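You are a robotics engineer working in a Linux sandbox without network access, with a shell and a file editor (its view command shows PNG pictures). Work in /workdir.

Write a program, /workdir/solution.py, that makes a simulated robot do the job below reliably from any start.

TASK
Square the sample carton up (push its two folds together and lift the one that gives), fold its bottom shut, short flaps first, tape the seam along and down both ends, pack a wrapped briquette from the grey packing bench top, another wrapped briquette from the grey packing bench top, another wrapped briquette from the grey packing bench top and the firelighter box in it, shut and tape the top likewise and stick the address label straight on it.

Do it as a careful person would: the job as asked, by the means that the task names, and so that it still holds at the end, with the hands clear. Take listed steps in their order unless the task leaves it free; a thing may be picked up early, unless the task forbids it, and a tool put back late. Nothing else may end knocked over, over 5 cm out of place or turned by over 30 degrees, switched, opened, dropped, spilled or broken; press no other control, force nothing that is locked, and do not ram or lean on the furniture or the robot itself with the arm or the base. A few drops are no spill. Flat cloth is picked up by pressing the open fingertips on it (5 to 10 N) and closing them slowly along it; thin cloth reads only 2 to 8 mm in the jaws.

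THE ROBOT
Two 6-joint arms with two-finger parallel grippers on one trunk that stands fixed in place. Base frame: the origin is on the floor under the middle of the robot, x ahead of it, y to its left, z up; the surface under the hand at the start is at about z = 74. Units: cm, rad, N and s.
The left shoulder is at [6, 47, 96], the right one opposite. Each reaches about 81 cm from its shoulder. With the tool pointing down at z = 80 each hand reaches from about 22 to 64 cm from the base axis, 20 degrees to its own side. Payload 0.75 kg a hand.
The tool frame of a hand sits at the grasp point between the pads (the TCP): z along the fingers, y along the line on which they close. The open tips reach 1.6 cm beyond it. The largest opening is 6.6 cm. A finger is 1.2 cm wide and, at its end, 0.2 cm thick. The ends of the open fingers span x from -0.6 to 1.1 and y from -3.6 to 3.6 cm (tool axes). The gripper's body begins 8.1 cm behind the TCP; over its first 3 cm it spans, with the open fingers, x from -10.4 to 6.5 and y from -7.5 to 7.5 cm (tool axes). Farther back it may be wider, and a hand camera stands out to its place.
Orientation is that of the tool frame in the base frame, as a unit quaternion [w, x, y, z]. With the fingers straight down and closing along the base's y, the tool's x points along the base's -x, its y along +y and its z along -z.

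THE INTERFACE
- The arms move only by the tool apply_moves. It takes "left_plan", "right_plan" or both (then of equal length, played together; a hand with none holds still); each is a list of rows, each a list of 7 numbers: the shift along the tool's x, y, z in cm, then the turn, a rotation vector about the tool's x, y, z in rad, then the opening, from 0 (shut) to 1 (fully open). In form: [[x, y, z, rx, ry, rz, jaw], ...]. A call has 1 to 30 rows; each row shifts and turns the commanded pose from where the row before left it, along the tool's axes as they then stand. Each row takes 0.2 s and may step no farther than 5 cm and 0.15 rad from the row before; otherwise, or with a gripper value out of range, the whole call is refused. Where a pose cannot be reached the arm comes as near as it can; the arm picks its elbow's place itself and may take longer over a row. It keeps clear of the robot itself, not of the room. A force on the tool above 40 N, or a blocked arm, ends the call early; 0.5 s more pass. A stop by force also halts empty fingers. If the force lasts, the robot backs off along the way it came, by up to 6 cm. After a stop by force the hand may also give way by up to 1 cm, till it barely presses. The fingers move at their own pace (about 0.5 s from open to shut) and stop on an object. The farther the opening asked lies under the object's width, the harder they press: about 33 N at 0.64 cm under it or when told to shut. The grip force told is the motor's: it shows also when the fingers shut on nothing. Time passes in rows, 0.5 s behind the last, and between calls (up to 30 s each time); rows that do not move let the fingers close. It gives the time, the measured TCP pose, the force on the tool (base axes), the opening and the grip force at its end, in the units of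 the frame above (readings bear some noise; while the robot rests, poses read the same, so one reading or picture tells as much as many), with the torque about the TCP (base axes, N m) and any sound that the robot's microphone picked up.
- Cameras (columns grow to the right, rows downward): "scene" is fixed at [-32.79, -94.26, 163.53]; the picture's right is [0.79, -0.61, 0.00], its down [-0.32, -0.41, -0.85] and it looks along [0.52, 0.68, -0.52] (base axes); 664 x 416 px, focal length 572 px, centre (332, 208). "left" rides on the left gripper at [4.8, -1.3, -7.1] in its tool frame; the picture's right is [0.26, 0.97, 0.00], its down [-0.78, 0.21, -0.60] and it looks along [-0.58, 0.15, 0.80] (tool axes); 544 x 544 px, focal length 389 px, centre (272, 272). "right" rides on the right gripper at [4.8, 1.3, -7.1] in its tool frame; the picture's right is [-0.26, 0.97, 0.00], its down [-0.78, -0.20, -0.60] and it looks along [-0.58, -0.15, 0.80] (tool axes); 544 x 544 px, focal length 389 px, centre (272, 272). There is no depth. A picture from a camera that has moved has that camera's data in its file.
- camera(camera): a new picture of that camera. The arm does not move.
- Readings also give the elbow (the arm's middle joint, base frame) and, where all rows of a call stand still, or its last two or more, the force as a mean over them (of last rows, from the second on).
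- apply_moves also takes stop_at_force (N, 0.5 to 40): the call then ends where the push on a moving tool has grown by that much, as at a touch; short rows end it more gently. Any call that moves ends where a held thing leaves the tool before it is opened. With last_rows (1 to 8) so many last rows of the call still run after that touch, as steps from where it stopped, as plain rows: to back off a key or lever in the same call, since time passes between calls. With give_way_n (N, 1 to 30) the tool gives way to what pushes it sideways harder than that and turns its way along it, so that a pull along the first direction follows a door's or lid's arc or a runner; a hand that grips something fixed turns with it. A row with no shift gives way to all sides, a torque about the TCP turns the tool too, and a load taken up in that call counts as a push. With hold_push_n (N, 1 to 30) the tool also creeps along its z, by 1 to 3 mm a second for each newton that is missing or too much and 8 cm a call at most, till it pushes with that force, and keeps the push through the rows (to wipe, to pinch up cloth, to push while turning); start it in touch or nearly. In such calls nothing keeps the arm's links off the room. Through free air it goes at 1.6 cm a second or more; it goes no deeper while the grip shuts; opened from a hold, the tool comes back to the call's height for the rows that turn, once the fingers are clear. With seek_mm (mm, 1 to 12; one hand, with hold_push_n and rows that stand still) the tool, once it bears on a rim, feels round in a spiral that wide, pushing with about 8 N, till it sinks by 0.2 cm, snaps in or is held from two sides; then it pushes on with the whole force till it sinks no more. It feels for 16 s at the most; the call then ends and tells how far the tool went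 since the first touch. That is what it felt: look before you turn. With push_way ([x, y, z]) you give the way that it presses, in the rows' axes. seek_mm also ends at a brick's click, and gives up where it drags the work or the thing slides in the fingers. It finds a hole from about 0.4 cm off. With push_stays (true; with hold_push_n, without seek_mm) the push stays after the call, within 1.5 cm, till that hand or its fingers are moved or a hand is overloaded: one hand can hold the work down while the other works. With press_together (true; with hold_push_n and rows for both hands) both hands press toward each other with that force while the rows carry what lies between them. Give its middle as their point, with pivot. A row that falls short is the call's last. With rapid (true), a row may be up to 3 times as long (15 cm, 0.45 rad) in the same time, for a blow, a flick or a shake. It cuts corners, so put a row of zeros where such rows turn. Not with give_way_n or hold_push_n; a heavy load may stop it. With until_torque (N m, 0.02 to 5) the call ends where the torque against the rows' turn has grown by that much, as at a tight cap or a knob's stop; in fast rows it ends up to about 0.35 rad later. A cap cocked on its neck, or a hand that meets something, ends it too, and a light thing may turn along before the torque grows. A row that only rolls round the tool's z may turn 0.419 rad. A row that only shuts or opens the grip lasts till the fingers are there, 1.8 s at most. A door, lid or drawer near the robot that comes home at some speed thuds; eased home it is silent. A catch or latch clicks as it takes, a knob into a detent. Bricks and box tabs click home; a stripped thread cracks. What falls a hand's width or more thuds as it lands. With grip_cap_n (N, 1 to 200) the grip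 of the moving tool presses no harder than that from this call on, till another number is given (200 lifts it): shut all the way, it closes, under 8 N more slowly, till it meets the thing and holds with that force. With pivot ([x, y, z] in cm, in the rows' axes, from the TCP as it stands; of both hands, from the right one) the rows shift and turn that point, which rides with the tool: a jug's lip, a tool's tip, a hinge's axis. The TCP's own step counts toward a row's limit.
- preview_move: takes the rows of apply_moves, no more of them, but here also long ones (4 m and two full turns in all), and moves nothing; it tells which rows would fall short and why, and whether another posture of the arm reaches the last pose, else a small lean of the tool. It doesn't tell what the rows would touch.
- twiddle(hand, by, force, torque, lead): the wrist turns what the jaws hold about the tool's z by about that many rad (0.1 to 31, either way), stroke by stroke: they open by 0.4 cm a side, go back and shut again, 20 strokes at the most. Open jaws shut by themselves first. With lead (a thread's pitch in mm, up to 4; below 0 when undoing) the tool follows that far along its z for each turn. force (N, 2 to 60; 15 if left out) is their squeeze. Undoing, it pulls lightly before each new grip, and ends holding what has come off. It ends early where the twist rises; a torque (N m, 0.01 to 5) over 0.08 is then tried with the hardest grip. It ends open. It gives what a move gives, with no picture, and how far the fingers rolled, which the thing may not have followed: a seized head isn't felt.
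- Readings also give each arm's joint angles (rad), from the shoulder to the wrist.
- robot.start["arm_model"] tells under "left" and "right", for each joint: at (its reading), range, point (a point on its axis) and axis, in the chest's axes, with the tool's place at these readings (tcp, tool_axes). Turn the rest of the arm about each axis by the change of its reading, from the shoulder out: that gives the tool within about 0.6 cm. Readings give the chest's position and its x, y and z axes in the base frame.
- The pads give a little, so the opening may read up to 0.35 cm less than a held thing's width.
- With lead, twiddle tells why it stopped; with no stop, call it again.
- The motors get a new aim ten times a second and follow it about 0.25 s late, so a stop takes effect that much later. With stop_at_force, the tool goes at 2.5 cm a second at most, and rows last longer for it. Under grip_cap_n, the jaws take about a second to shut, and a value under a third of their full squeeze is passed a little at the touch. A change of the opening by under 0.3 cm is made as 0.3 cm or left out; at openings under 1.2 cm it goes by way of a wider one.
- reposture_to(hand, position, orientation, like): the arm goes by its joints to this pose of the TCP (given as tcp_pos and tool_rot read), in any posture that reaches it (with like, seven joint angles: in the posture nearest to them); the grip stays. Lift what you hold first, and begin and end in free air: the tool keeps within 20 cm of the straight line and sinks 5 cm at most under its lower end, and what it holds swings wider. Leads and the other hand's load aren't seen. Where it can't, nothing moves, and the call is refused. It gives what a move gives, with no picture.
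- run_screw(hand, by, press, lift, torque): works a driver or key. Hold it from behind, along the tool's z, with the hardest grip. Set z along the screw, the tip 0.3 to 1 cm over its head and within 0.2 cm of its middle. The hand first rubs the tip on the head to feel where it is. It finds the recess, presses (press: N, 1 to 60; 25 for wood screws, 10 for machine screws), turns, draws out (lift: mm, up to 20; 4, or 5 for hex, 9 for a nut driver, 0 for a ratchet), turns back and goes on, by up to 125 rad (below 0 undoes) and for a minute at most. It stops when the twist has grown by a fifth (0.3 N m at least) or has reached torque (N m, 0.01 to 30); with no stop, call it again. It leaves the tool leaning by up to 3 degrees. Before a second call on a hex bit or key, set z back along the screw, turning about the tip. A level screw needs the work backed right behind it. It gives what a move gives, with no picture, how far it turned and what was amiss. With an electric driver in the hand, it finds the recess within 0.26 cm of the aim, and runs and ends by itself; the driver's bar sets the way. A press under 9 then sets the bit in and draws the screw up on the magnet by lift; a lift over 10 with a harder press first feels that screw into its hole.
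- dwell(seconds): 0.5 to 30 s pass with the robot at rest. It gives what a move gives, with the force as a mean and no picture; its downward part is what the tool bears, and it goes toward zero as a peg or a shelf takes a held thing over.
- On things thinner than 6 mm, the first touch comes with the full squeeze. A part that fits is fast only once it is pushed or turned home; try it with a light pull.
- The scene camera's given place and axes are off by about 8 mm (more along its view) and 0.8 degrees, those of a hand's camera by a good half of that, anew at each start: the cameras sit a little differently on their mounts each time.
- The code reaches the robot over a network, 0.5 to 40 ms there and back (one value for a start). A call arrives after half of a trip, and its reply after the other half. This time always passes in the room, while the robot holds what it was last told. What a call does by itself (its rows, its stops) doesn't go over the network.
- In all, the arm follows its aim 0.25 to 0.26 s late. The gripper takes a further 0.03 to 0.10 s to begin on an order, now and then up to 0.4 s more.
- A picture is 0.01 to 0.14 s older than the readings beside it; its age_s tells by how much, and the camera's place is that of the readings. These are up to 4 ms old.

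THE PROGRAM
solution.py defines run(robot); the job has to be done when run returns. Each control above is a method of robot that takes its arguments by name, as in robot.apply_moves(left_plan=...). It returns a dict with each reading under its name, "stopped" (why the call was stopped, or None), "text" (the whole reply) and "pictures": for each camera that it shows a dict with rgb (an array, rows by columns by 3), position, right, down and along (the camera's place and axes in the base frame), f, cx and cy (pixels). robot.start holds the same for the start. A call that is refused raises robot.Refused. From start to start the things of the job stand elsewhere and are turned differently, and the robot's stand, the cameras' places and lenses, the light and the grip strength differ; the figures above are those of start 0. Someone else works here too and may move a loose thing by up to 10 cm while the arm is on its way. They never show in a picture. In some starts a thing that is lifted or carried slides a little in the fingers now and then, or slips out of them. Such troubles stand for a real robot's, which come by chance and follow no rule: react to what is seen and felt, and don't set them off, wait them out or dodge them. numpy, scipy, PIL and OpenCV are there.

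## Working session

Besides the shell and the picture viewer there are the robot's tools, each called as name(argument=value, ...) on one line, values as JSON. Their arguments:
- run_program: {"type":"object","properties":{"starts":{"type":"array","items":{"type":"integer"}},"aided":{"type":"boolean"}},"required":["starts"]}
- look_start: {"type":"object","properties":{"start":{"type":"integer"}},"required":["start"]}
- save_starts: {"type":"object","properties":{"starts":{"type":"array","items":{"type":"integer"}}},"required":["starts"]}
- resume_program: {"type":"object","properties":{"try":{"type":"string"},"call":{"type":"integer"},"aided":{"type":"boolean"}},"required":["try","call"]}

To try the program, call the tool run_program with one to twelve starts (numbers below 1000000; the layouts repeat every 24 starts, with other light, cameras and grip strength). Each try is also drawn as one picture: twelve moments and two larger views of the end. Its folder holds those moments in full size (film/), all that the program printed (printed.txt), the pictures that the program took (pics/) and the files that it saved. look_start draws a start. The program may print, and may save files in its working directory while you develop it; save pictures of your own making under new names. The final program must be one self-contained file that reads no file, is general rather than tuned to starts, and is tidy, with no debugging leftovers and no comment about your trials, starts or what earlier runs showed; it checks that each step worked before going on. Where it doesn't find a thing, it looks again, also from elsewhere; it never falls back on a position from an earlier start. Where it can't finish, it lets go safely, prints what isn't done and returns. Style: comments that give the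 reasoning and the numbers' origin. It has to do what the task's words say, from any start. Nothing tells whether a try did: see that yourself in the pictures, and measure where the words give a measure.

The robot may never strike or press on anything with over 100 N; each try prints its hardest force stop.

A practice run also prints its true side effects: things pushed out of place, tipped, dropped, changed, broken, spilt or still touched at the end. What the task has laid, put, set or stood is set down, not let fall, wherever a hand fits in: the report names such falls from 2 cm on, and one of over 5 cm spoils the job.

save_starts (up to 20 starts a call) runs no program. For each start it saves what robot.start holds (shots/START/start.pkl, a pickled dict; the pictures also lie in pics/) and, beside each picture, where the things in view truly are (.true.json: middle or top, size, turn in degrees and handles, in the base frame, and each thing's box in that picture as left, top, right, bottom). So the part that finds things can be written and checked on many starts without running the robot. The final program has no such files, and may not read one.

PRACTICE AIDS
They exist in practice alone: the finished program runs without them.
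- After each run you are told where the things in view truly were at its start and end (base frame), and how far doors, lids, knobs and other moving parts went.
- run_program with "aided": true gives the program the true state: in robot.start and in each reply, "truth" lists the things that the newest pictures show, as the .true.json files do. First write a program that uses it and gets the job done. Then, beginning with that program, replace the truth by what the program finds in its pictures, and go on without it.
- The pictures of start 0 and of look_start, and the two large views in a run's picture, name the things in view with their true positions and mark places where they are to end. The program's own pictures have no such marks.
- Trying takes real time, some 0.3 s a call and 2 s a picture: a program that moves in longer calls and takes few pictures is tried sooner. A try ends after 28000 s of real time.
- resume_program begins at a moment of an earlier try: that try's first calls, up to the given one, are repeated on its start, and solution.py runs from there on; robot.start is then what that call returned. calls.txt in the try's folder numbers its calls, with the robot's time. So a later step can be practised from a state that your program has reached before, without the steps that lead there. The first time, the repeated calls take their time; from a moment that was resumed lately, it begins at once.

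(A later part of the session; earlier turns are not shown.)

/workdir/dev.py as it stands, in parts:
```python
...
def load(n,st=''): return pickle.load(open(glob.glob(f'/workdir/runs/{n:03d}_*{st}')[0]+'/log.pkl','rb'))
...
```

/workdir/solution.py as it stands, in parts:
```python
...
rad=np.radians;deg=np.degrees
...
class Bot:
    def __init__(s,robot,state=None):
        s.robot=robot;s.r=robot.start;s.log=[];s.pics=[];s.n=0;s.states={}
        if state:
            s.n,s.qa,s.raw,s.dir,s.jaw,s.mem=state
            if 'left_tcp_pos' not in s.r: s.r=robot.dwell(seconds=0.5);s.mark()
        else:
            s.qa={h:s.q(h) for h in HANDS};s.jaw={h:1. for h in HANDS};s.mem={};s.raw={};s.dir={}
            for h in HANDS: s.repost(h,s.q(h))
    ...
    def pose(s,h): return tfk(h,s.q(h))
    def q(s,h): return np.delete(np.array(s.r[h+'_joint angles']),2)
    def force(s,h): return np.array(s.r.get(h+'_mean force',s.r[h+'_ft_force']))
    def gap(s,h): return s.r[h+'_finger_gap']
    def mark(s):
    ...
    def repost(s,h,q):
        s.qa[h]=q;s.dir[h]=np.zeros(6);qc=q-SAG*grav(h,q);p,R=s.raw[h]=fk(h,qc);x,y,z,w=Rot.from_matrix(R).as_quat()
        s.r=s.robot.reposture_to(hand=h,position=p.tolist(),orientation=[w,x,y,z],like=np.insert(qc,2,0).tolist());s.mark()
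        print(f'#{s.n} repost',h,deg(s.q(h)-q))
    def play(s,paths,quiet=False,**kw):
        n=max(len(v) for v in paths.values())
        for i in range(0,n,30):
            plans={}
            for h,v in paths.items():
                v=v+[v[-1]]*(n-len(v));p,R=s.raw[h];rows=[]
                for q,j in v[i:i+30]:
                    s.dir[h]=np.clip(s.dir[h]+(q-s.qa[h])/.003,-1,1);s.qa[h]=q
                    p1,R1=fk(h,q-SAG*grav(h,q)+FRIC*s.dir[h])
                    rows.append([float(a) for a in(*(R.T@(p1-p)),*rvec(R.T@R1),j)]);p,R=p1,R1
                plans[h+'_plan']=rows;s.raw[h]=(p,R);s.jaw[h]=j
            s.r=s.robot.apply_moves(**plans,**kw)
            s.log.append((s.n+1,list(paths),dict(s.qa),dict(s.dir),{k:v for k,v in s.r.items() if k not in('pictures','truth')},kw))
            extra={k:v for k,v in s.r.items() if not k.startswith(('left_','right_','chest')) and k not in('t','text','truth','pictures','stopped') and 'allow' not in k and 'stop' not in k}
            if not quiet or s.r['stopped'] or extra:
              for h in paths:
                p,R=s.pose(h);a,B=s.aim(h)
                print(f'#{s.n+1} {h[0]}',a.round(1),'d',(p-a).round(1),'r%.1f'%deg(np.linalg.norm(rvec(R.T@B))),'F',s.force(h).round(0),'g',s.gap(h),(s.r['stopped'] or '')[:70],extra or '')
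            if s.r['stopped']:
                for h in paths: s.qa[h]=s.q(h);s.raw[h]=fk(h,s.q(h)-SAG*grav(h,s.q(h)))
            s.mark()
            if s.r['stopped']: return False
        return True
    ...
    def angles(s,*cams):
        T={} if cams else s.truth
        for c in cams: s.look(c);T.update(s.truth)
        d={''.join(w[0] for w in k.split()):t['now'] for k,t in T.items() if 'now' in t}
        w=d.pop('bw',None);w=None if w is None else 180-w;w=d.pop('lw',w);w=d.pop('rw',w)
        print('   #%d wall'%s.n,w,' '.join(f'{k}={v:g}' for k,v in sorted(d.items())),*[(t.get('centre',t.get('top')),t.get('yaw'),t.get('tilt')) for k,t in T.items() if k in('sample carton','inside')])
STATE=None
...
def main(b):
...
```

resume_program(try="runs/018_start18", call=18, aided=true)

```text
start 18: the program crashed; ended at 33 s after 13 calls; force stops 0; side effects: order carton right is still touched; order carton left is still touched; picture: runs/019_start18/film.png
truly, at the start (base frame, cm): wrapped briquette middle [27.0, -18.9, 75.9], turned 2.0 degrees; sample carton inside top [30.0, 21.5, 81.8], turned -90.0 degrees; wrapped briquette middle [27.0, -26.3, 75.9], turned 4.0 degrees; wrapped briquette middle [27.0, -11.5, 75.9], turned 0.0 degrees; firelighter box middle [46.0, -27.4, 75.5], turned 174.0 degrees; address label middle [44.5, -14.5, 81.5], turned -90.0 degrees; sample carton left wall middle [34.5, 25.0, 74.8], turned to 2.0 degrees (shut 90.0, open 0.0); sample carton left top flap middle [43.0, 25.0, 74.8], turned to 0.0 degrees (shut 90.0, open 0.0); sample carton front top flap middle [43.4, 21.5, 74.2], turned to 0.0 degrees (shut 90.0, open 0.0); sample carton back wall middle [34.5, 6.5, 75.1], turned to 178.0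 degrees (shut 90.0, open 0.0); sample carton back top flap middle [43.4, 6.5, 75.1], turned to 0.0 degrees (shut 90.0, open 0.0); sample carton left bottom flap middle [26.0, 25.0, 74.8], turned to 0.0 degrees (shut 90.0, open 0.0); sample carton front bottom flap middle [25.6, 21.5, 74.2], turned to 0.0 degrees (shut 90.0, open 0.0); sample carton right wall middle [34.5, 3.0, 74.4], turned to 2.0 degrees (shut 90.0, open 0.0); sample carton back bottom flap middle [25.6, 6.5, 75.1], turned to 0.0 degrees (shut 90.0, open 0.0); label feeder middle [47.1, -14.5, 77.7], turned -90.0 degrees
truly, at the end (base frame, cm): sample carton middle [34.9, 15.3, 75.4], turned -90.0 degrees; wrapped briquette middle [27.0, -18.9, 75.9], turned 2.0 degrees; sample carton inside top [30.5, 14.5, 83.0], turned -90.0 degrees; wrapped briquette middle [27.0, -26.3, 75.9], turned 4.0 degrees; wrapped briquette middle [27.0, -11.5, 75.9], turned 0.0 degrees; firelighter box middle [46.0, -27.4, 75.5], turned 174.0 degrees; address label middle [44.5, -14.5, 81.5], turned -90.0 degrees; sample carton left wall middle [34.9, 27.8, 84.1], turned to 107.2 degrees (shut 90.0, open 0.0); sample carton right wall middle [34.9, 5.6, 81.8], turned to 107.2 degrees (shut 90.0, open 0.0); sample carton left bottom flap middle [26.4, 27.9, 84.1], turned to 0.0 degrees (shut 90.0, open 0.0); sample carton left top flap middle [43.4, 27.8, 84.1], turned to 0.0 degrees (shut 90.0, open 0.0); sample carton right bottom flap middle [26.4, 5.6, 81.7], turned to -0.0 degrees (shut 90.0, open 0.0); sample carton right top flap middle [43.4, 5.6, 81.7], turned to -0.0 degrees (shut 90.0, open 0.0); sample carton back wall middle [34.9, 18.1, 90.5], turned to 72.8 degrees (shut 90.0, open 0.0); sample carton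 back bottom flap middle [26.0, 18.1, 90.5], turned to 0.0 degrees (shut 90.0, open 0.0); sample carton back top flap middle [43.8, 18.1, 90.5], turned to 0.0 degrees (shut 90.0, open 0.0)
truly, parts that move: sample carton left wall turns from 90 (shut) to 0 (open) degrees: 2 at the start, 2 to 107.2 on the way, 107.2 at the end; sample carton left top flap turns from 90 (shut) to 0 (open) degrees: 0 at the start, 0 to 0 on the way, 0 at the end; sample carton front top flap turns from 90 (shut) to 0 (open) degrees: 0 at the start, 0 to 0 on the way, 0 at the end; sample carton back wall turns from 90 (shut) to 0 (open) degrees: 178 at the start, 72.8 to 178 on the way, 72.8 at the end; sample carton back top flap turns from 90 (shut) to 0 (open) degrees: 0 at the start, 0 to 0 on the way, 0 at the end; sample carton left bottom flap turns from 90 (shut) to 0 (open) degrees: 0 at the start, 0 to 0 on the way, 0 at the end; sample carton front bottom flap turns from 90 (shut) to 0 (open) degrees: 0 at the start, 0 to 0 on the way, 0 at the end; sample carton right wall turns from 90 (shut) to 0 (open) degrees: 2 at the start, 2 to 107.2 on the way, 107.2 at the end
#19 r [34.5  2.7 88.5] d [ 0.8 -0.5  0.3] r0.5 F [-4. -9. -0.] g 6.6  
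   #20 wall 52.4 btf=0 lbf=0 ltf=0 rbf=-0 rtf=-0 ([34.8, 22.7, 74.7], -90.0, 2) ([30.5, 23.0, 82.4], -90.0, None)
#22 l [34.5 26.2 76. ] d [ 0.1  0.5 -0.2] r0.4 F [-3.  4.  0.] g 6.6  
#22 r [34.5 -4.8 88.8] d [ 0.3 -0.3 -0.4] r0.9 F [3. 2. 0.] g 6.6  
   #23 wall 57.5 bbf=0 fbf=0 lbf=0 ltf=0 rbf=-0 rtf=-0 ([35.0, 14.7, 74.3], -90.0, 1) ([30.6, 14.7, 82.1], -90.0, None)
#24 l [34.5 24.6 79.3] d [ 0.4  0.9 -0.3] r1.1 F [-2.  9.  1.] g 6.6  
   #25 wall 74.0 bbf=0 btf=0 lbf=0 ltf=0 rbf=-0 rtf=-0 ([35.2, 13.2, 76.3], -91.0, 11) ([30.7, 11.8, 83.8], -91.0, None)
#26 l [34.5 25.8 79.7] d [-0.1  0.2 -0.2] r0.4 F [1. 1. 0.] g 6.6  
#26 r [34.5 -1.4 89.1] d [ 0.8 -0.2  1. ] r1.1 F [-1. -6.  8.] g 6.6  
   #27 wall 88.4 bbf=0 btf=0 lbf=0 ltf=0 rbf=-0 rtf=-0 ([35.0, 13.8, 76.6], -90.0, 13) ([30.5, 12.1, 84.0], -90.0, None)
#28 l [34.5 27.2 79.7] d [-0.2  0.1 -0.1] r0.3 F [-1.  1.  0.] g 6.6  
#28 r [34.5  1.8 89.4] d [ 0.5 -0.1  1. ] r1.1 F [ 2. -0.  6.] g 6.6  
   #29 wall 98.8 bbf=0 btf=0 lbf=0 ltf=0 rbf=-0 rtf=-0 ([34.9, 15.0, 76.6], -90.0, 13) ([30.4, 13.3, 84.1], -90.0, None)
#30 l [34.5 28.5 79.3] d [ 0.1  0.1 -0.1] r0.3 F [-2.  1.  0.] g 6.6  
#30 r [34.5  5.2 88.7] d [ 0.3 -0.1  0.5] r0.2 F [ 0. -0.  2.] g 6.6  
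   #31 wall 107.2 bbf=0 btf=0 lbf=0 ltf=0 rbf=-0 rtf=-0 ([34.9, 15.3, 75.4], -90.0, 6) ([30.5, 14.5, 83.0], -90.0, None)
Traceback (most recent call last):
  File "solution.py", line 154, in run
    try: main(b)
         ~~~~^^^
  File "solution.py", line 189, in main
    b.go(right=tip(L+22*ex+arc(a,14)+out(a),-ex,tr),left=tip(L+arc(a,5)-out(a),ex,tl),step=.8,wait=1);b.angles('right')
    ~~~~^^^^^^^^^^^^^^^^^^^^^^^^^^^^^^^^^^^^^^^^^^^^^^^^^^^^^^^^^^^^^^^^^^^^^^^^^^^^^^^^^^^^^^^^^^^^^
  File "solution.py", line 127, in go
    if q is None or np.abs(q-Q[h]).max()>1.2: raise Fail(f'IK {h} {k} {i} {tg[h][0]} {Q[h]} {q}')
                                              ^^^^^^^^^^^^^^^^^^^^^^^^^^^^^^^^^^^^^^^^^^^^^^^^^^^
<run_path>.Fail: IK left 0 3 [34.5  29.46 78.74] [-0.04  0.71  2.29  1.49  1.26 -3.03] [-0.05  0.73  2.28 -1.66 -1.31  0.1 ]
```

```bash
cd /workdir && python3 - <<'E'
import json,glob
seen={}
for s in (11,0,7,5,20):
    for f in glob.glob(f'shots/{s}/pics/*.true.json'):
        J=json.load(open(f));J=J if isinstance(J,list) else J.get('things',J)
        for t in J:
            if (t['name'] not in seen or 'leaflet' in t['name']) and 'flap' not in t['name']: seen[t['name']]=1;print(s,{k:v for k,v in t.items() if 'box' not in k})
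E
```

```text
11 {'name': 'wrapped briquette', 'centre': [27.0, -1.5, 75.9], 'size': [12.0, 3.8, 3.8], 'yaw': 0.0, 'tilt': 0, 'foot_top_z': [74.0, 77.8]}
11 {'name': 'sample carton inside', 'top': [30.0, 31.5, 81.8], 'size': [20.8, 13.8], 'yaw': -90.0}
11 {'name': 'firelighter box', 'centre': [51.6, -16.1, 75.5], 'size': [9.0, 5.0, 3.0], 'yaw': -2.0, 'tilt': 0, 'foot_top_z': [74.0, 77.0]}
11 {'name': 'address label', 'centre': [44.5, -4.5, 81.5], 'size': [7.6, 11.4, 0.0], 'yaw': -90.0, 'tilt': 0, 'foot_top_z': [81.4, 81.6]}
11 {'name': 'sample carton left wall', 'centre': [34.5, 35.0, 74.8], 'moves': 'turns', 'axis': [-1.0, 0.0, 0.0], 'pivot': [34.5, 27.5, 74.9], 'now': 2.0, 'shut_open': [90.0, 0.0]}
11 {'name': 'sample carton back wall', 'centre': [34.5, 16.5, 75.1], 'moves': 'turns', 'axis': [-1.0, 0.0, 0.0], 'pivot': [34.5, 5.5, 74.9], 'now': 178.0, 'shut_open': [90.0, 0.0]}
11 {'name': 'label feeder', 'centre': [47.1, -4.5, 77.7], 'size': [12.0, 11.8, 7.5], 'yaw': -90.0, 'tilt': 0, 'foot_top_z': [74.0, 81.5]}
11 {'name': 'red tape gun', 'centre': [35.9, 56.9, 76.9], 'size': [30.7, 12.5, 5.8], 'yaw': 10.0, 'tilt': 0, 'foot_top_z': [74.0, 79.8], 'handles': [[27.0, 53.6, 76.9]]}
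11 {'name': 'carton leaflet', 'centre': [69.4, 24.0, 87.3], 'size': [42.0, 19.3, 26.5], 'yaw': -90.0, 'tilt': 0, 'foot_top_z': [74.0, 100.5]}
11 {'name': 'carton leaflet', 'centre': [69.4, 24.0, 87.3], 'size': [42.0, 19.3, 26.5], 'yaw': -90.0, 'tilt': 0, 'foot_top_z': [74.0, 100.5]}
11 {'name': 'carton leaflet', 'centre': [69.4, 24.0, 87.3], 'size': [42.0, 19.3, 26.5], 'yaw': -90.0, 'tilt': 0, 'foot_top_z': [74.0, 100.5]}
0 {'name': 'sample carton', 'centre': [37.6, 44.9, 74.2], 'size': [22.0, 10.1, 0.4], 'yaw': -61.0, 'tilt': 0, 'foot_top_z': [74.0, 74.3]}
0 {'name': 'ash pan', 'centre': [49.7, -48.0, 75.8], 'size': [12.4, 17.7, 3.6], 'yaw': -90.0, 'tilt': 0, 'foot_top_z': [74.0, 77.6]}
0 {'name': 'stove frame', 'centre': [60.3, -66.0, 81.5], 'size': [17.2, 19.1, 15.1], 'yaw': -90.0, 'tilt': 0, 'foot_top_z': [74.0, 89.1]}
0 {'name': 'grate', 'centre': [49.0, -33.2, 74.8], 'size': [13.7, 10.1, 1.7], 'yaw': 0.0, 'tilt': 0, 'foot_top_z': [74.0, 75.7]}
0 {'name': 'narrow clay tile', 'centre': [61.9, -35.5, 79.0], 'size': [12.0, 1.2, 8.5], 'yaw': -90.0, 'tilt': 0, 'foot_top_z': [74.8, 83.3]}
5 {'name': 'carton leaflet', 'centre': [68.0, 14.1, 87.3], 'size': [42.0, 19.3, 26.5], 'yaw': -87.0, 'tilt': 0, 'foot_top_z': [74.0, 100.5]}
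5 {'name': 'carton leaflet', 'centre': [68.0, 14.1, 87.3], 'size': [42.0, 19.3, 26.5], 'yaw': -87.0, 'tilt': 0, 'foot_top_z': [74.0, 100.5]}
5 {'name': 'carton leaflet', 'centre': [68.0, 14.1, 87.3], 'size': [42.0, 19.3, 26.5], 'yaw': -87.0, 'tilt': 0, 'foot_top_z': [74.0, 100.5]}
20 {'name': 'carton leaflet', 'centre': [62.8, 20.1, 87.3], 'size': [42.0, 19.3, 26.5], 'yaw': -90.0, 'tilt': 0, 'foot_top_z': [74.0, 100.5]}
20 {'name': 'carton leaflet', 'centre': [62.8, 20.1, 87.3], 'size': [42.0, 19.3, 26.5], 'yaw': -90.0, 'tilt': 0, 'foot_top_z': [74.0, 100.5]}
20 {'name': 'carton leaflet', 'centre': [62.8, 20.1, 87.3], 'size': [42.0, 19.3, 26.5], 'yaw': -90.0, 'tilt': 0, 'foot_top_z': [74.0, 100.5]}
```

```bash
mkdir -p /workdir/src2 && cd /workdir/src2 && cat > a_geom.py <<'E'
import itertools
import math

import cv2
import numpy as np
from scipy.ndimage import map_coordinates
from scipy.optimize import least_squares
from scipy.spatial.transform import Rotation

# ----------------------------------------------------------------------------------------------
# Geometry. Lengths are in cm; angles are in rad unless a function says degrees.
# ----------------------------------------------------------------------------------------------

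X, Y, Z = np.eye(3)
HANDS = ("left", "right")
OTHER = {"left": "right", "right": "left"}
BENCH = 74.0  # height of the bench top, from the task


class Trouble(Exception):
    """A step cannot be done, or its check failed."""


def vec(*values):
    return np.array(values, float)


def norm(v):
    return np.linalg.norm(v, axis=-1)


def unit(v):
    v = np.asarray(v, float)
    return v / np.linalg.norm(v, axis=-1, keepdims=True)


def cos(degrees):
    return np.cos(np.radians(degrees))


def sin(degrees):
    return np.sin(np.radians(degrees))


def heading(degrees):
    return vec(cos(degrees), sin(degrees), 0)


def bearing(v):
    """Direction of v on the bench, in degrees."""
    return math.degrees(math.atan2(v[1], v[0]))


def rot(v):
    return cv2.Rodrigues(np.asarray(v, float))[0]


def about(axis, degrees):
    return rot(axis * math.radians(degrees))


def rotvec(R):
    return Rotation.from_matrix(R).as_rotvec()


def axes(z, x=None, y=None):
    """The rotation with this z axis whose x (or y) axis is nearest to the one given."""
    z = unit(z)
    y = np.cross(z, x) if y is None else np.asarray(y, float)
    y = unit(y - z * (y @ z))
    return np.column_stack([np.cross(y, z), y, z])


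class Pose:
    """A frame: origin p and axes R. pose @ thing takes a pose or points to the outer frame."""

    def __init__(self, p=(0, 0, 0), R=np.eye(3)):
        self.p, self.R = np.array(p, float), np.array(R, float)
        self.x, self.y, self.z = self.R.T

    def __matmul__(self, thing):
        if isinstance(thing, Pose):
            return Pose(self.p + self.R @ thing.p, self.R @ thing.R)
        return self.p + np.asarray(thing, float) @ self.R.T

    def __add__(self, shift):
        return Pose(self.p + shift, self.R)

    def inv(self):
        return Pose(-self.p @ self.R, self.R.T)

    def back(self, distance):
        return self + -distance * self.z

    def turned(self, R, centre):
        return Pose(centre + R @ (self.p - centre), R @ self.R)


def flat(p, degrees, z=BENCH):
    """An upright frame at height z whose x axis has the given bearing."""
    return Pose((p[0], p[1], z), about(Z, degrees))


def placed(R, local, point):
    """The pose with axes R whose own point `local` lies at `point`."""
    return Pose(point - R @ local, R)


def block(frame, low, high):
    """A box, as (pose of its middle, half sizes), from two opposite corners in a frame."""
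    low, high = np.array(low, float), np.array(high, float)
    return Pose(frame @ ((low + high) / 2), frame.R), np.abs(high - low) / 2


def box_distance(points, boxes):
    """Signed distance from each point to the nearest of the boxes."""
    nearest = np.full(points.shape[:-1], 99.0)
    for frame, half in boxes:
        d = np.abs((points - frame.p) @ frame.R) - half
        nearest = np.minimum(nearest, norm(np.maximum(d, 0)) + np.minimum(d.max(-1), 0))
    return nearest
E
cat > b_arm.py <<'E'


# ----------------------------------------------------------------------------------------------
# One arm: kinematics, joint errors and a hull of spheres
# ----------------------------------------------------------------------------------------------

# Link lengths, the elbow's offset angle and the joint ranges are those of
# robot.start["arm_model"]. Its third joint is fixed, which leaves six.
UPPER_ARM, FOREARM, HAND, ELBOW_OFFSET = 30.585, 30.0, 19.97, 0.1959
JOINT_LOW = vec(-3.054, -1.815, 0.035, -3.054, -1.832, -3.054)
JOINT_HIGH = vec(3.054, 1.2217, 3.106, 3.054, 2.199, 3.054)
OPEN = 6.6  # widest opening of the jaws

# The servos stop short by a dead band and sag under the arm's weight. Both were fitted to the
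# difference between commanded and read joint angles in free air, and are added to each command.
DEAD_BAND = np.radians([0.12, 0.53, 0.42, 0.18, 0.18, 0.15])
SAG_PER_NM = np.radians([0, 0.15, 0.13, 0.5, 0.3, 0])

# Spheres (x, y, z, radius) round the gripper in the tool frame, measured in pictures that one
# hand took of the other. A finger's y counts outward from its pad.
FINGER = vec((.25, .1, 1.15, .5), (.2, .5, -.3, .9), (.9, 1.2, -2.3, 1), (-.8, 1.2, -2.3, 1),
             (1.8, 1.55, -4.5, 1.2), (-1.7, 1.55, -4.5, 1.2))
BODY = vec(*[(0, y, -8.4, 1.8) for y in (-6.2, -3.7, -1.2, 1.2, 3.7, 6.2)],  # rail
           *[(x, y, z, 1.9) for x, z in ((-10, -11), (-7.6, -11.9)) for y in (-.8, .8)],  # mount
           (-5, 0, -12, 1.6), (-1.2, 0, -11.3, 3), (0, 0, -15.5, 3.8), (0, 0, -20, 3.6))  # motors
TOOL_IN_WRIST = np.column_stack([-Z, Y, X])


def spin(axis, angles):
    """Rotations about a coordinate axis (0, 1 or 2), one for each angle."""
    i, j = (axis + 1) % 3, (axis + 2) % 3
    R = np.zeros((len(angles), 3, 3))
    R[:, axis, axis] = 1
    R[:, i, i] = R[:, j, j] = np.cos(angles)
    R[:, j, i] = np.sin(angles)
    R[:, i, j] = -R[:, j, i]
    return R


class Arm:
    """Joint angles are always the motors' readings; poses are true ones, as far as calibrated."""

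    def __init__(self, hand):
        self.hand = hand
        self.side = 1.0 if hand == "left" else -1.0
        self.sign = vec(-self.side, 1, 1, -self.side, 1, -self.side)  # the left arm is mirrored
        self.shoulder = vec(6, 47 * self.side, 96)
        self.offset = np.zeros(6)  # true joint angles less the readings
        self.shift = np.zeros(3)  # true place of the shoulder less the given one
        self.camera = None  # pose in the tool frame
        self.q = None  # where the arm was last sent
        self.gap = OPEN  # the opening last asked for
        self.load = np.zeros((0, 4))  # spheres round what the hand holds, in the tool frame
        self.sent = None  # the pose the robot has as its command
        self.trend = np.zeros(6)  # each joint's last direction, for the dead band

    def chain(self, Q, true=True):
        """TCP, tool axes, joint centres (shoulder, elbow, wrist) and joint axes for rows of Q."""
        a = (np.atleast_2d(Q) + self.offset * true) * self.sign
        shoulder = np.tile(self.shoulder + self.shift * true, (len(a), 1))
        waist = spin(2, a[:, 0])
        elbow = shoulder + UPPER_ARM * (waist @ spin(1, a[:, 1] + ELBOW_OFFSET))[:, :, 2]
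        fore = waist @ spin(1, a[:, 1] + a[:, 2] - np.pi / 2) @ spin(0, a[:, 3])
        wrist = elbow + FOREARM * fore[:, :, 0]
        R = fore @ spin(1, a[:, 4]) @ spin(0, a[:, 5]) @ TOOL_IN_WRIST
        joint_axes = np.stack([waist[:, :, 2], waist[:, :, 1], waist[:, :, 1], fore[:, :, 0],
                               fore[:, :, 1], R[:, :, 2]], 1) * self.sign[:, None]
        return wrist + HAND * R[:, :, 2], R, (shoulder, elbow, wrist), joint_axes

    def tool(self, q=None, true=True):
        p, R = self.chain(self.q if q is None else q, true)[:2]
        return Pose(p[0], R[0])

    def sag(self, q):
        """How far each joint gives under the links' weights (kg, those of a ViperX 300)."""
        _, R, centres, joint_axes = self.chain(q, False)
        (s, e, w), z = [c[0] for c in centres], R[0, :, 2]
        joints, torque = np.array([s, s, e, w, w, w]), np.zeros(6)
        links = ((.79, s + .68 * (e - s)), (.32, e + .35 * (w - e)), (.41, e + .84 * (w - e)),
                 (.115, w + 4.7 * z), (.6, w + 11 * z))
        for n, (mass, centre) in enumerate(links, 2):
            torque[:n] += mass * .0981 * np.cross(centre - joints[:n], joint_axes[0, :n])[:, 2]
        return SAG_PER_NM * torque

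    def solve(self, P, R, roll=None, flip=1):
        """Joint angles along the tool places P and axes R, without a jump of the wrist.

        The forearm's roll goes on from `roll`, else `flip` picks one of the two wrist postures.
        Where the wrist is nearly straight the roll follows only in part: an exact answer
        would spin it round for the sake of a degree.
        """
        z = R[:, :, 2]
        for _ in range(2):
            w = P - HAND * z - self.shoulder - self.shift
            d = np.clip(norm(w), 1, UPPER_ARM + FOREARM - 1e-6)
            slope = np.arctan2(np.hypot(w[:, 0], w[:, 1]), w[:, 2])
            upper = slope - np.arccos((UPPER_ARM**2 + d * d - FOREARM**2) / (2 * UPPER_ARM * d))
            lower = slope + np.arccos((FOREARM**2 + d * d - UPPER_ARM**2) / (2 * FOREARM * d))
            waist = np.arctan2(w[:, 1], w[:, 0])
            fore = spin(2, waist) @ spin(1, lower - np.pi / 2)
            M = fore.transpose(0, 2, 1) @ R @ TOOL_IN_WRIST.T
            exact = np.arctan2(flip * M[:, 1, 0], -flip * M[:, 2, 0])
            now = exact[0] if roll is None else (roll + self.offset[3]) * self.sign[3]
            rolls = np.zeros(len(P))
            for i, bent in enumerate(1 - M[:, 0, 0] ** 2):
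                now += ((exact[i] - now + np.pi / 2) % np.pi - np.pi / 2) * min(1, bent / .12**2)
                rolls[i] = now
            pitch = np.arctan2(M[:, 1, 0] * np.sin(rolls) - M[:, 2, 0] * np.cos(rolls), M[:, 0, 0])
            wrist = spin(0, rolls) @ spin(1, pitch)
            z = (fore @ wrist)[:, :, 0]
        rest = wrist.transpose(0, 2, 1) @ M
        twist = np.unwrap(np.arctan2(rest[:, 2, 1] - rest[:, 1, 2], rest[:, 1, 1] + rest[:, 2, 2]))
        upper -= ELBOW_OFFSET
        angles = np.column_stack([waist, upper, lower - upper, rolls, pitch, twist])
        return angles * self.sign - self.offset

    def spheres(self, Q, gap):
        """Centres (rows of Q, spheres, 3) and radii: the fingers, the body, the arm, the load."""
        p, R, (shoulder, elbow, wrist), _ = self.chain(Q)
        lens = vec((5.2, -1.4 * self.side, -8, 1.3))
        parts = np.vstack([FINGER, FINGER * vec(1, -1, 1, 1), BODY, lens, self.load])
        local = np.tile(parts[:, :3], (len(p), 1, 1))
        local[:, :FINGERS, 1] += np.reshape(gap, (-1, 1)) / 2 * np.sign(parts[:FINGERS, 1])
        centres = p[:, None] + local @ R.transpose(0, 2, 1)
        links = [elbow + t * (wrist - elbow) for t in (0, .2, .4, .55, .7, .85)]
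        links += [shoulder + t * (elbow - shoulder) for t in (.6, .8)]
        n = len(parts) - len(self.load)
        return (np.concatenate([centres[:, :n], np.stack(links, 1), centres[:, n:]], 1),
                np.r_[parts[:n, 3], np.full(len(links), 3.4), parts[n:, 3]])


FINGERS = 2 * len(FINGER)  # so many of an arm's spheres are the fingers'


def joint_room(Q):
    """Least angle left to a joint's end. The elbow's is 0.3 rad short of the stretched arm."""
    low = JOINT_LOW.copy()
    low[2] = ELBOW_OFFSET + 0.3
    return np.minimum(Q - low, JOINT_HIGH - Q).min()


def interpolate(ways, step, turn):
    """Cut lists of (pose, gap), one for each hand and played together, into equal rows."""
    count = max(len(way) for way in ways.values())
    ways = {hand: way + way[-1:] * (count - len(way)) for hand, way in ways.items()}
    rows = {hand: [(way[0][0].p, way[0][0].R, way[0][1])] for hand, way in ways.items()}
    for k in range(1, count):
        legs = {hand: (way[k][0].p - way[k - 1][0].p, rotvec(way[k - 1][0].R.T @ way[k][0].R))
                for hand, way in ways.items()}
        n = max(1, *(math.ceil(max(norm(d) / step, norm(v) / turn)) for d, v in legs.values()))
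        for hand, (d, v) in legs.items():
            start, gap = ways[hand][k - 1][0], ways[hand][k][1]
            rows[hand] += [(start.p + d * t, start.R @ rot(v * t), gap)
                           for t in np.arange(1, n + 1) / n]
    return {hand: [np.array(column) for column in zip(*rows[hand])] for hand in ways}
E
cat > c_bot.py <<'E'


# ----------------------------------------------------------------------------------------------
# Both arms: checked moves among the known things
# ----------------------------------------------------------------------------------------------

# The robot's own plate (front edge and top triangulated from hand pictures), the arms' feet on
# it, and the camera pole.
ROBOT_BODY = [block(Pose(), (-30, -62, 70), (17.7, 62, 83.6)),
              block(Pose(), (-2, 39, 83), (14, 55, 93)), block(Pose(), (-2, -55, 83), (14, -39, 93)),
              block(Pose(), (1, 42, 93), (11, 52, 101)), block(Pose(), (1, -52, 93), (11, -42, 101)),
              block(Pose(), (-30, -8, 83), (-6, 8, 170))]


class Mover:
    def __init__(self, robot):
        self.robot, self.reply = robot, robot.start
        self.arms = {hand: Arm(hand) for hand in HANDS}
        self.world = {"bench": [block(Pose(), (0, -150, 0), (150, 150, BENCH))], "robot": ROBOT_BODY}
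        self.random = np.random.default_rng(0)

    # -- readings

    def joints(self, hand):
        return np.delete(np.array(self.reply[hand + "_joint angles"], float), 2)

    def where(self, hand):
        return self.arms[hand].tool(self.joints(hand))

    def aim(self, hand):
        return self.arms[hand].tool()

    def opening(self, hand):
        return self.reply[hand + "_finger_gap"]

    # -- commands

    def settle(self, hand, q=None):
        """Send the arm to q (or where it is) by an absolute command, so that its aim is known."""
        arm = self.arms[hand]
        q = self.joints(hand) if q is None else q
        command = q - arm.sag(q)
        pose = arm.tool(command, true=False)
        x, y, z, w = Rotation.from_matrix(pose.R).as_quat()
        self.reply = self.robot.reposture_to(hand=hand, position=pose.p.tolist(),
                                             orientation=[w, x, y, z],
                                             like=np.insert(command, 2, 0).tolist())
        arm.q, arm.sent, arm.trend = q, pose, np.zeros(6)

    def play(self, paths, rest=0):
        """Run {hand: (joint rows, gaps)} and then `rest` still rows."""
        count = max(len(Q) for Q, _ in paths.values()) + rest
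        for first in range(0, count, 30):
            plans = {}
            for hand, (Q, gaps) in paths.items():
                arm, rows = self.arms[hand], []
                for i in np.minimum(np.arange(first, min(first + 30, count)), len(Q) - 1):
                    arm.trend = np.clip(arm.trend + (Q[i] - arm.q) / .003, -1, 1)
                    arm.q, arm.gap = Q[i], float(gaps[i])
                    pose = arm.tool(Q[i] - arm.sag(Q[i]) + DEAD_BAND * arm.trend, true=False)
                    row, arm.sent = arm.sent.inv() @ pose, pose
                    rows.append([*row.p.tolist(), *rotvec(row.R).tolist(), arm.gap / OPEN])
                plans[hand + "_plan"] = rows
            self.reply = self.robot.apply_moves(**plans)
            if self.reply["stopped"]:
                for hand in paths:  # after a stop the robot's aim is where the arm stands
                    arm = self.arms[hand]
                    arm.q = self.joints(hand)
                    arm.sent = arm.tool(arm.q - arm.sag(arm.q), true=False)
                raise Trouble(self.reply["stopped"])

    def with_gaps(self, hand, way):
        """A way may be a pose or a list of poses and (pose, gap); a gap holds till the next."""
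        gap, full = self.arms[hand].gap, []
        for point in way if isinstance(way, list) else [way]:
            pose, gap = point if isinstance(point, tuple) else (point, gap)
            full.append((pose, gap))
        return full

    def go(self, step=2.0, turn=0.1, rest=0, **ways):
        """Move in straight lines through the given poses, `step` cm and `turn` rad a row."""
        ways = {hand: [(self.aim(hand), self.arms[hand].gap)] + self.with_gaps(hand, way)
                for hand, way in ways.items()}
        paths = {}
        for hand, (P, R, gaps) in interpolate(ways, step, turn).items():
            Q = self.arms[hand].solve(P, R, self.arms[hand].q[3])
            if joint_room(Q[1:]) < -0.2 or np.any((Q[1:] > JOINT_HIGH) | (Q[1:] < JOINT_LOW)):
                raise Trouble(f"the {hand} arm cannot reach along its way")
            paths[hand] = Q[1:], gaps[1:]
        self.play(paths, rest)

    def grip(self, hand, gap):
        self.play({hand: ([self.arms[hand].q], [gap])}, rest=3)
        return self.opening(hand)

    # -- planning

    def hull(self, hand, Q=None, gaps=None):
        arm = self.arms[hand]
        gaps = self.opening(hand) if gaps is None or len(arm.load) else gaps
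        return arm.spheres(arm.q if Q is None else Q, gaps)

    def clearance(self, hull, other=None, touch=(), ignore=()):
        """For each row, the room round an arm. Fingers and load may meet the things in `touch`."""
        centres, radii = hull
        room = np.full(len(centres), 99.0)
        for name, boxes in self.world.items():
            if name not in ignore:
                part = slice(FINGERS, FINGERS + len(BODY) + 9) if name in touch else slice(None)
                room = np.minimum(room, (box_distance(centres[:, part], boxes) - radii[part]).min(1))
        if other is not None:
            apart = norm(centres[:, :, None] - other[0][:, None]) - radii[:, None] - other[1]
            room = np.minimum(room, apart.min((1, 2)) - 1)  # the robot keeps about 1 cm itself
        return room

    def rate(self, ways, touch=(), ignore=(), beat=-99.0):
        """Least room (cm) along ways that are played together, and the postures to begin in.

        A joint's room counts as 1 cm for each 0.05 rad. Of equally good postures the one nearer
        to the present one wins. Ways that cannot `beat` a given room are not looked at in full.
        """
        rows = interpolate({hand: self.with_gaps(hand, way) for hand, way in ways.items()}, 2.5, .2)
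        room, paths = 99.0, {}
        for hand, (P, R, _) in rows.items():
            arm = self.arms[hand]
            both = [arm.solve(P, R, flip=flip) for flip in (1, -1)]
            paths[hand] = max(both, key=lambda Q: min(joint_room(Q), .2) - .003 * norm(Q[0] - arm.q))
            room = min(room, 20 * joint_room(paths[hand]))
        other = None
        for hand, Q in paths.items():
            if room > beat:
                hull = self.hull(hand, Q, rows[hand][2])
                room, other = min(room, self.clearance(hull, other, touch, ignore).min()), hull
        return room, {hand: Q[0] for hand, Q in paths.items()}

    def choose(self, what, options, make, enough=1.5, need=0.2, **kinds):
        """The first option whose ways, make(*option), have enough room, or else the roomiest."""
        best = (-99.0,)
        for option in options:
            ways = make(*option)
            room, starts = self.rate(ways, beat=best[0], **kinds)
            if room > best[0]:
                best = room, option, ways, starts
            if room >= enough:
                break
        if best[0] < need:
            raise Trouble(f"there is no room to {what}")
        return best[1:]

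    def route(self, hand, goal, gap, margin):
        """Postures from here to the goal, joined by clear straight lines in joint space."""
        start, other = self.arms[hand].q, self.hull(OTHER[hand])
        ends = np.array([start, goal])
        tight = self.clearance(self.hull(hand, ends, gap), other) - .15

        def clear(a, b):
            Q = np.linspace(a, b, int(norm((b - a) * vec(55, 55, 45, 18, 25, 14)) / 2) + 2)
            # The robot is given poses, so it cannot be told to roll a straight wrist.
            if np.abs(Q[:, 4]).min() < .15 and abs(b[3] - a[3]) > abs(b[4] - a[4]) + .05:
                return False
            # Near its ends a route need only be as clear as they are.
            need = np.minimum(margin, (tight + 4 * norm(Q[:, None] - ends)).min(1))
            return bool((self.clearance(self.hull(hand, Q, gap), other) >= need).all())

        if clear(start, goal):
            return [start, goal]
        trees = [[start]], [[goal]]  # each entry is a route from that tree's root
        for n in range(500):
            # Detours begin small and lean upward (shoulder back), where the free air is.
            spread = min(1, .15 + n / 100)
            via = start + self.random.uniform() * (goal - start)
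            via += spread * self.random.normal((0, -.4, -.2, 0, 0, 0), (.4, .35, .4, .8, .7, .8))
            via = np.clip(via, JOINT_LOW + vec(1.2, .5, .5, .1, .1, .1), JOINT_HIGH - .1)
            joined = []
            for tree in trees:
                for branch in sorted(tree, key=lambda b: norm(b[-1] - via) + .2 * len(b))[:2]:
                    if clear(branch[-1], via):
                        tree.append(branch + [via])
                        joined.append(branch)
                        break
            if len(joined) == 2:
                points, k = joined[0] + [via] + joined[1][::-1], 1
                while k < len(points) - 1:
                    if clear(points[k - 1], points[k + 1]):
                        del points[k]
                    else:
                        k += 1
                return points
        raise Trouble(f"the {hand} arm finds no clear way")

    def travel(self, hand, goal, gap=None, margin=2.5, pace=1.0):
        """Go through free air to a posture, easing in and out so that the arm does not swing."""
        arm = self.arms[hand]
        gap = arm.gap if gap is None else gap
        points, rows = self.route(hand, goal, max(gap, self.opening(hand)), margin), []
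        for a, b in zip(points, points[1:]):
            P, R = arm.chain(np.linspace(a, b, 21))[:2]
            turn = Rotation.from_matrix(R[:-1].transpose(0, 2, 1) @ R[1:]).magnitude().max()
            n = max(20 * norm(np.diff(P, axis=0)).max() / 4, 20 * turn / .125,
                    np.abs(b - a).max() / .15)  # within a row's 5 cm and 0.15 rad
            steps = np.r_[.4, np.ones(math.ceil(max(n / pace - .8, 0))), .4]
            rows += [a + (b - a) * t for t in np.cumsum(steps) / steps.sum()]
        self.play({hand: (rows, [gap] * len(rows))})
        if np.abs(self.joints(hand) - goal).max() > .05:
            self.settle(hand, goal)

    def begin(self, ways, starts, **how):
        """Bring the hands to the first poses of their ways."""
        def room(hand):
            mine, other = self.hull(hand, starts[hand]), self.hull(OTHER[hand])
            return self.clearance(mine, other, ignore=self.world)[0]

        for hand in sorted(ways, key=room, reverse=True):
            self.travel(hand, starts[hand], self.with_gaps(hand, ways[hand])[0][1], **how)
E
cat > /workdir/src2/z_dev.py <<'E'


# ---- development hooks (never part of the final file)
import pickle, time, copy
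np.set_printoptions(precision=2, suppress=True, linewidth=170)
def plain(o):
    if isinstance(o,Pose): return ('Pose',o.p,o.R)
    if type(o).__name__ in globals() and hasattr(o,'__dict__') and type(o).__module__==Pose.__module__: return ('Obj',type(o).__name__,plain(o.__dict__))
    if isinstance(o,dict): return {k:plain(v) for k,v in o.items()}
    if isinstance(o,(list,tuple)): return type(o)(plain(v) for v in o)
    return copy.deepcopy(o)
def unplain(o):
    if isinstance(o,tuple) and len(o)==3 and isinstance(o[0],str):
        if o[0]=='Pose': return Pose(o[1],o[2])
        if o[0]=='Obj':
            x=object.__new__(globals()[o[1]]);x.__dict__.update(unplain(o[2]));return x
    if isinstance(o,dict): return {k:unplain(v) for k,v in o.items()}
    if isinstance(o,(list,tuple)): return type(o)(unplain(v) for v in o)
    return o
class Spy:
    def __init__(s,robot):
        s._r=robot;s.start=robot.start;s.Refused=robot.Refused;s.n=0;s.log=[];s.pics=[];s.states={};s.job=None;s.truth={};s.verbose=True
        s.take(robot.start)
    def take(s,r):
        s.fresh={}
        for t in r.get('truth') or []: s.fresh.setdefault(t['name'].replace('sample carton ',''),t)
        s.truth.update(s.fresh)
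    def __getattr__(s,name):
        def call(**kw):
            r=getattr(s._r,name)(**kw);s.n+=1;j=s.job
            s.states[s.n]=plain({k:v for k,v in j.__dict__.items() if k not in('robot','reply','views','shots')})
            if name=='camera':
                pic=dict(r['pictures'][kw['camera']]);s.take(r)
                pic.update(cam=kw['camera'],n=s.n,truth=r.get('truth'),read={k:v for k,v in j.reply.items() if k not in('pictures','truth','text','arm_model')});s.pics.append(pic)
            else:
                s.log.append((s.n,name,{k:v for k,v in r.items() if k not in('pictures','truth','text')}))
                extra={k:v for k,v in r.items() if not k.startswith(('left_','right_','chest')) and k not in('t','text','truth','pictures','stopped') and 'allow' not in k and 'stop' not in k}
                for h in HANDS:
                    if h+'_plan' in kw and (s.verbose or r['stopped'] or extra):
                        a=j.arms[h];m=a.tool(np.delete(r[h+'_joint angles'],2));c=a.tool()
                        print(f'#{s.n} {h[0]}',c.p.round(1),'d',(m.p-c.p).round(1),'r%.1f'%np.degrees(norm(rotvec(m.R.T@c.R))),'F',np.round(r[h+'_ft_force']),'g',r[h+'_finger_gap'],(r['stopped'] or '')[:90],extra or '')
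                if name=='reposture_to' and s.n>2: print(f'#{s.n} reposture',kw['hand'],np.array(j.reply[kw['hand']+'_joint angles'])-kw['like'])
            return r
        return call
def angles(j,*cams):
    s=j.robot;T={}
    for c in cams: s.camera(camera=c);T.update(s.fresh)
    if not cams: T=s.fresh
    d={''.join(w[0] for w in k.split()[:2]):t['now'] for k,t in T.items() if 'now' in t}
    w=d.pop('bw',None);w=None if w is None else round(180-w,1);w=d.pop('lw',w);w=d.pop('rw',w)
    print('   #%d wall'%s.n,w,' '.join(f'{k}={v:.0f}' for k,v in sorted(d.items(),key=lambda kv:kv[0][::-1])),*[(t.get('centre',t.get('top')),t.get('yaw'),t.get('tilt')) for k,t in T.items() if k in('sample carton',)])
STATE=None
def run(robot):
    spy=Spy(robot);j=spy.job=globals().get('Job',Mover)(spy)
    try:
        if STATE:
            spy.n=STATE[0];j.__dict__.update(unplain(STATE[1]))
            if 'left_tcp_pos' not in j.reply: j.reply=spy.dwell(seconds=.5)
        main(j)
    finally: pickle.dump(dict(log=spy.log,pics=spy.pics,states=spy.states),open('log.pkl','wb'))
def usecal(j,st=18):
    C={18:(([.12,.1,-.3,.07,.72,2.3],[.14,.03,-.18]),([.39,.06,.18,-1.08,-.07,1.4],[.13,-.1,-.18]))}[st]
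    for h,c in zip(HANDS,C): j.arms[h].offset=np.radians(c[0]);j.arms[h].shift=vec(*c[1])
E
cd /workdir && cat > mk.py <<'E'
import sys,pickle,glob,os
# mk.py [final] exp/x.py [run[:start] call]
a=sys.argv[1:];files=[x for x in a if x.endswith('.py')];rest=[x for x in a if not x.endswith('.py') and x!='final']
src=sorted(glob.glob('/workdir/src2/*.py'))
if 'final' in a: src=[s for s in src if 'z_dev' not in s]
t=''.join(open(f).read() for f in src)+''.join('\n'+open(f).read() for f in files)
if rest:
    r=rest[0].split(':');d=glob.glob(f'/workdir/runs/{int(r[0]):03d}_start{r[1] if len(r)>1 else "*"}')[0]
    st=pickle.load(open(d+'/log.pkl','rb'))['states'][int(rest[1])]
    t+=f'\nSTATE=pickle.loads({pickle.dumps((int(rest[1]),st))!r})\n'
open('/workdir/solution.py','w').write(t)
E
```

```text
(no output)
```

```bash
cd /workdir && cat > src2/d_things.py <<'E'


# ----------------------------------------------------------------------------------------------
# The things of the job. Their sizes were measured in calibrated hand pictures.
# ----------------------------------------------------------------------------------------------

LENGTH, WIDTH, BOARD = 22.0, 15.0, 0.3  # the carton's inside, and its card
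LONG_HINGE, SHORT_HINGE = 5.1, 4.7  # from the middle of the walls to the flaps' creases
FLAP = 7.55
BOTTOM, TOP = -1, 1


class Carton:
    """x runs along the seams, z toward the top, from the middle. Walls 0 and 2 are the long ones.

    As the flat carton lies, wall 0 is on the bench and x points to the left fold.
    """

    def __init__(self, pose, skew):
        self.pose, self.skew = pose, skew  # skew: degrees between the walls at the two folds
        self.flaps = {end: np.zeros(4) for end in (BOTTOM, TOP)}  # degrees inward

    def wall(self, i):
        """The frame in the middle of a wall's inner face (y inward), and its half sizes."""
        a, b = LENGTH / 2 * X, WIDTH / 2 * heading(180 - self.skew)
        middle, along = ((-b, a), (a, b), (b, -a), (-a, -b))[i]
        frame = self.pose @ Pose(middle, axes(Z, x=along))
        return frame, norm(along), SHORT_HINGE if i % 2 else LONG_HINGE

    def flap(self, end, i, degrees=None):
        """The frame on a flap's crease: z out along the flap, y to its inner side."""
        frame, _, hinge = self.wall(i)
        a = self.flaps[end][i] if degrees is None else degrees
        return frame @ Pose(end * hinge * Z, axes((0, sin(a), end * cos(a)), x=end * X))

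    def panels(self):
        boxes = []
        for i in range(4):
            frame, half, hinge = self.wall(i)
            boxes.append(block(frame, (-half, -BOARD, -hinge), (half, 0, hinge)))
            boxes += [block(self.flap(end, i), (BOARD - half, -BOARD, 0), (half - BOARD, 0, FLAP))
                      for end in (BOTTOM, TOP)]
        return boxes


def gun_boxes(gun):
    return [block(gun, (-6, -1.2, -2), (8, 1.2, 2)), block(gun, (7.8, -3, -2.9), (18.6, 7.8, 2.9)),
            block(gun, (17, -4.9, -2.9), (24.3, 2, 2.6))]


def feeder_boxes(feeder):
    return [block(feeder, (-5.9, -6, 0), (5.9, 6, 7.5)), block(feeder, (-8.4, -3.8, 7.2), (0, 3.8, 7.6))]


def leaflet_boxes(foot):
    return [block(foot @ Pose(R=about(Y, 28)), (0, -21, 0), (3, 21, 30.5))]
E
cat > exp/w.py <<'E'
TIP=vec(-.3,0,1.6)
def lean(d,tau): return axes(d*sin(tau)-Z*cos(tau),x=-d*cos(tau)-Z*sin(tau))
def tip(p,d,tau): return placed(lean(d,tau),TIP,p)
GUN=flat((27,43.6),10,76.9)
def world18(j):
    usecal(j)
    for h in HANDS: j.settle(h)
    j.world.update(gun=gun_boxes(GUN),feeder=feeder_boxes(flat((47.1,-14.5),0)),leaflet=leaflet_boxes(flat((59.7,14),0)),
        goods=[block(flat((27,y),0),(-6,-1.9,0),(6,1.9,3.8)) for y in(-11.5,-18.9,-26.3)],walls=[block(Pose(),(-50,70,0),(100,90,200)),block(Pose(),(80,-100,0),(100,90,200))])
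def tcarton(j):
    # carton from the truth of the newest picture(s)
    T=j.robot.truth;l,r,b=[np.array(T[k+' wall']['centre']) for k in('left','right','back')];c=(l+r)/2
    z=-np.array(T['left wall']['axis']);C=Carton(Pose(c,axes(z,x=l-r)),T['left wall']['now'])
    for e,n in((BOTTOM,'bottom'),(TOP,'top')):
        for i,k in enumerate(('front','left','back','right')): C.flaps[e][i]=T.get(f'{k} {n} flap',{}).get('now',0)
    j.carton=C;j.world['carton']=C.panels();print('   carton',c,'x',C.pose.x,'z',C.pose.z,C.skew,C.flaps);return C
E
cat > exp/s4.py <<'E'
def main(j):
    world18(j);x=Y;L=vec(34.5,32.5,74.3);Rr=L-37*x;H=vec(34.5,3,74.35)
    def st(th,be,tl,tr,up=0,back=0):
        return tip(H+Z*up+22*(cos(be)*x+sin(be)*Z)+x*(.2+back)+Z*.2,-x,tl),tip(H+Z*(up-.7)+15*(-cos(th-be)*x+sin(th-be)*Z)-x*(.2+back),x,tr)
    stop=tip(L+x*.6+Z*.1,-x,23)
    S=[(stop+Z*6,tip(Rr-x*1.2+Z*6,x,12)),(stop,tip(Rr-x*1.2+Z*.15,x,12)),(stop,tip(Rr+x*2.2+Z*.15,x,12)),(stop,tip(Rr+x*3.6+Z*6,x,12)),(stop,tip(Rr+x*4.6+Z*9.5,x,12)),
       st(52,8,30,18,.5),st(80,18,40,30),st(100,23,48,35),st(116,26,48,35),st(100,10,48,35),st(90,2.5,48,35),st(90,2.5,48,35,back=2.5)]
    ways={h:[s[k] for s in S] for k,h in enumerate(HANDS)}
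    room,starts=j.rate(ways,touch=('bench',));print(room,starts)
    j.begin(ways,starts)
    for s in S[1:]:
        j.go(left=s[0],right=s[1],step=.8);angles(j,'scene')
    j.reply=j.robot.dwell(seconds=10);angles(j,'left','right','scene');tcarton(j)
E
python3 mk.py exp/w.py exp/s4.py
```

```text
(no output)
```

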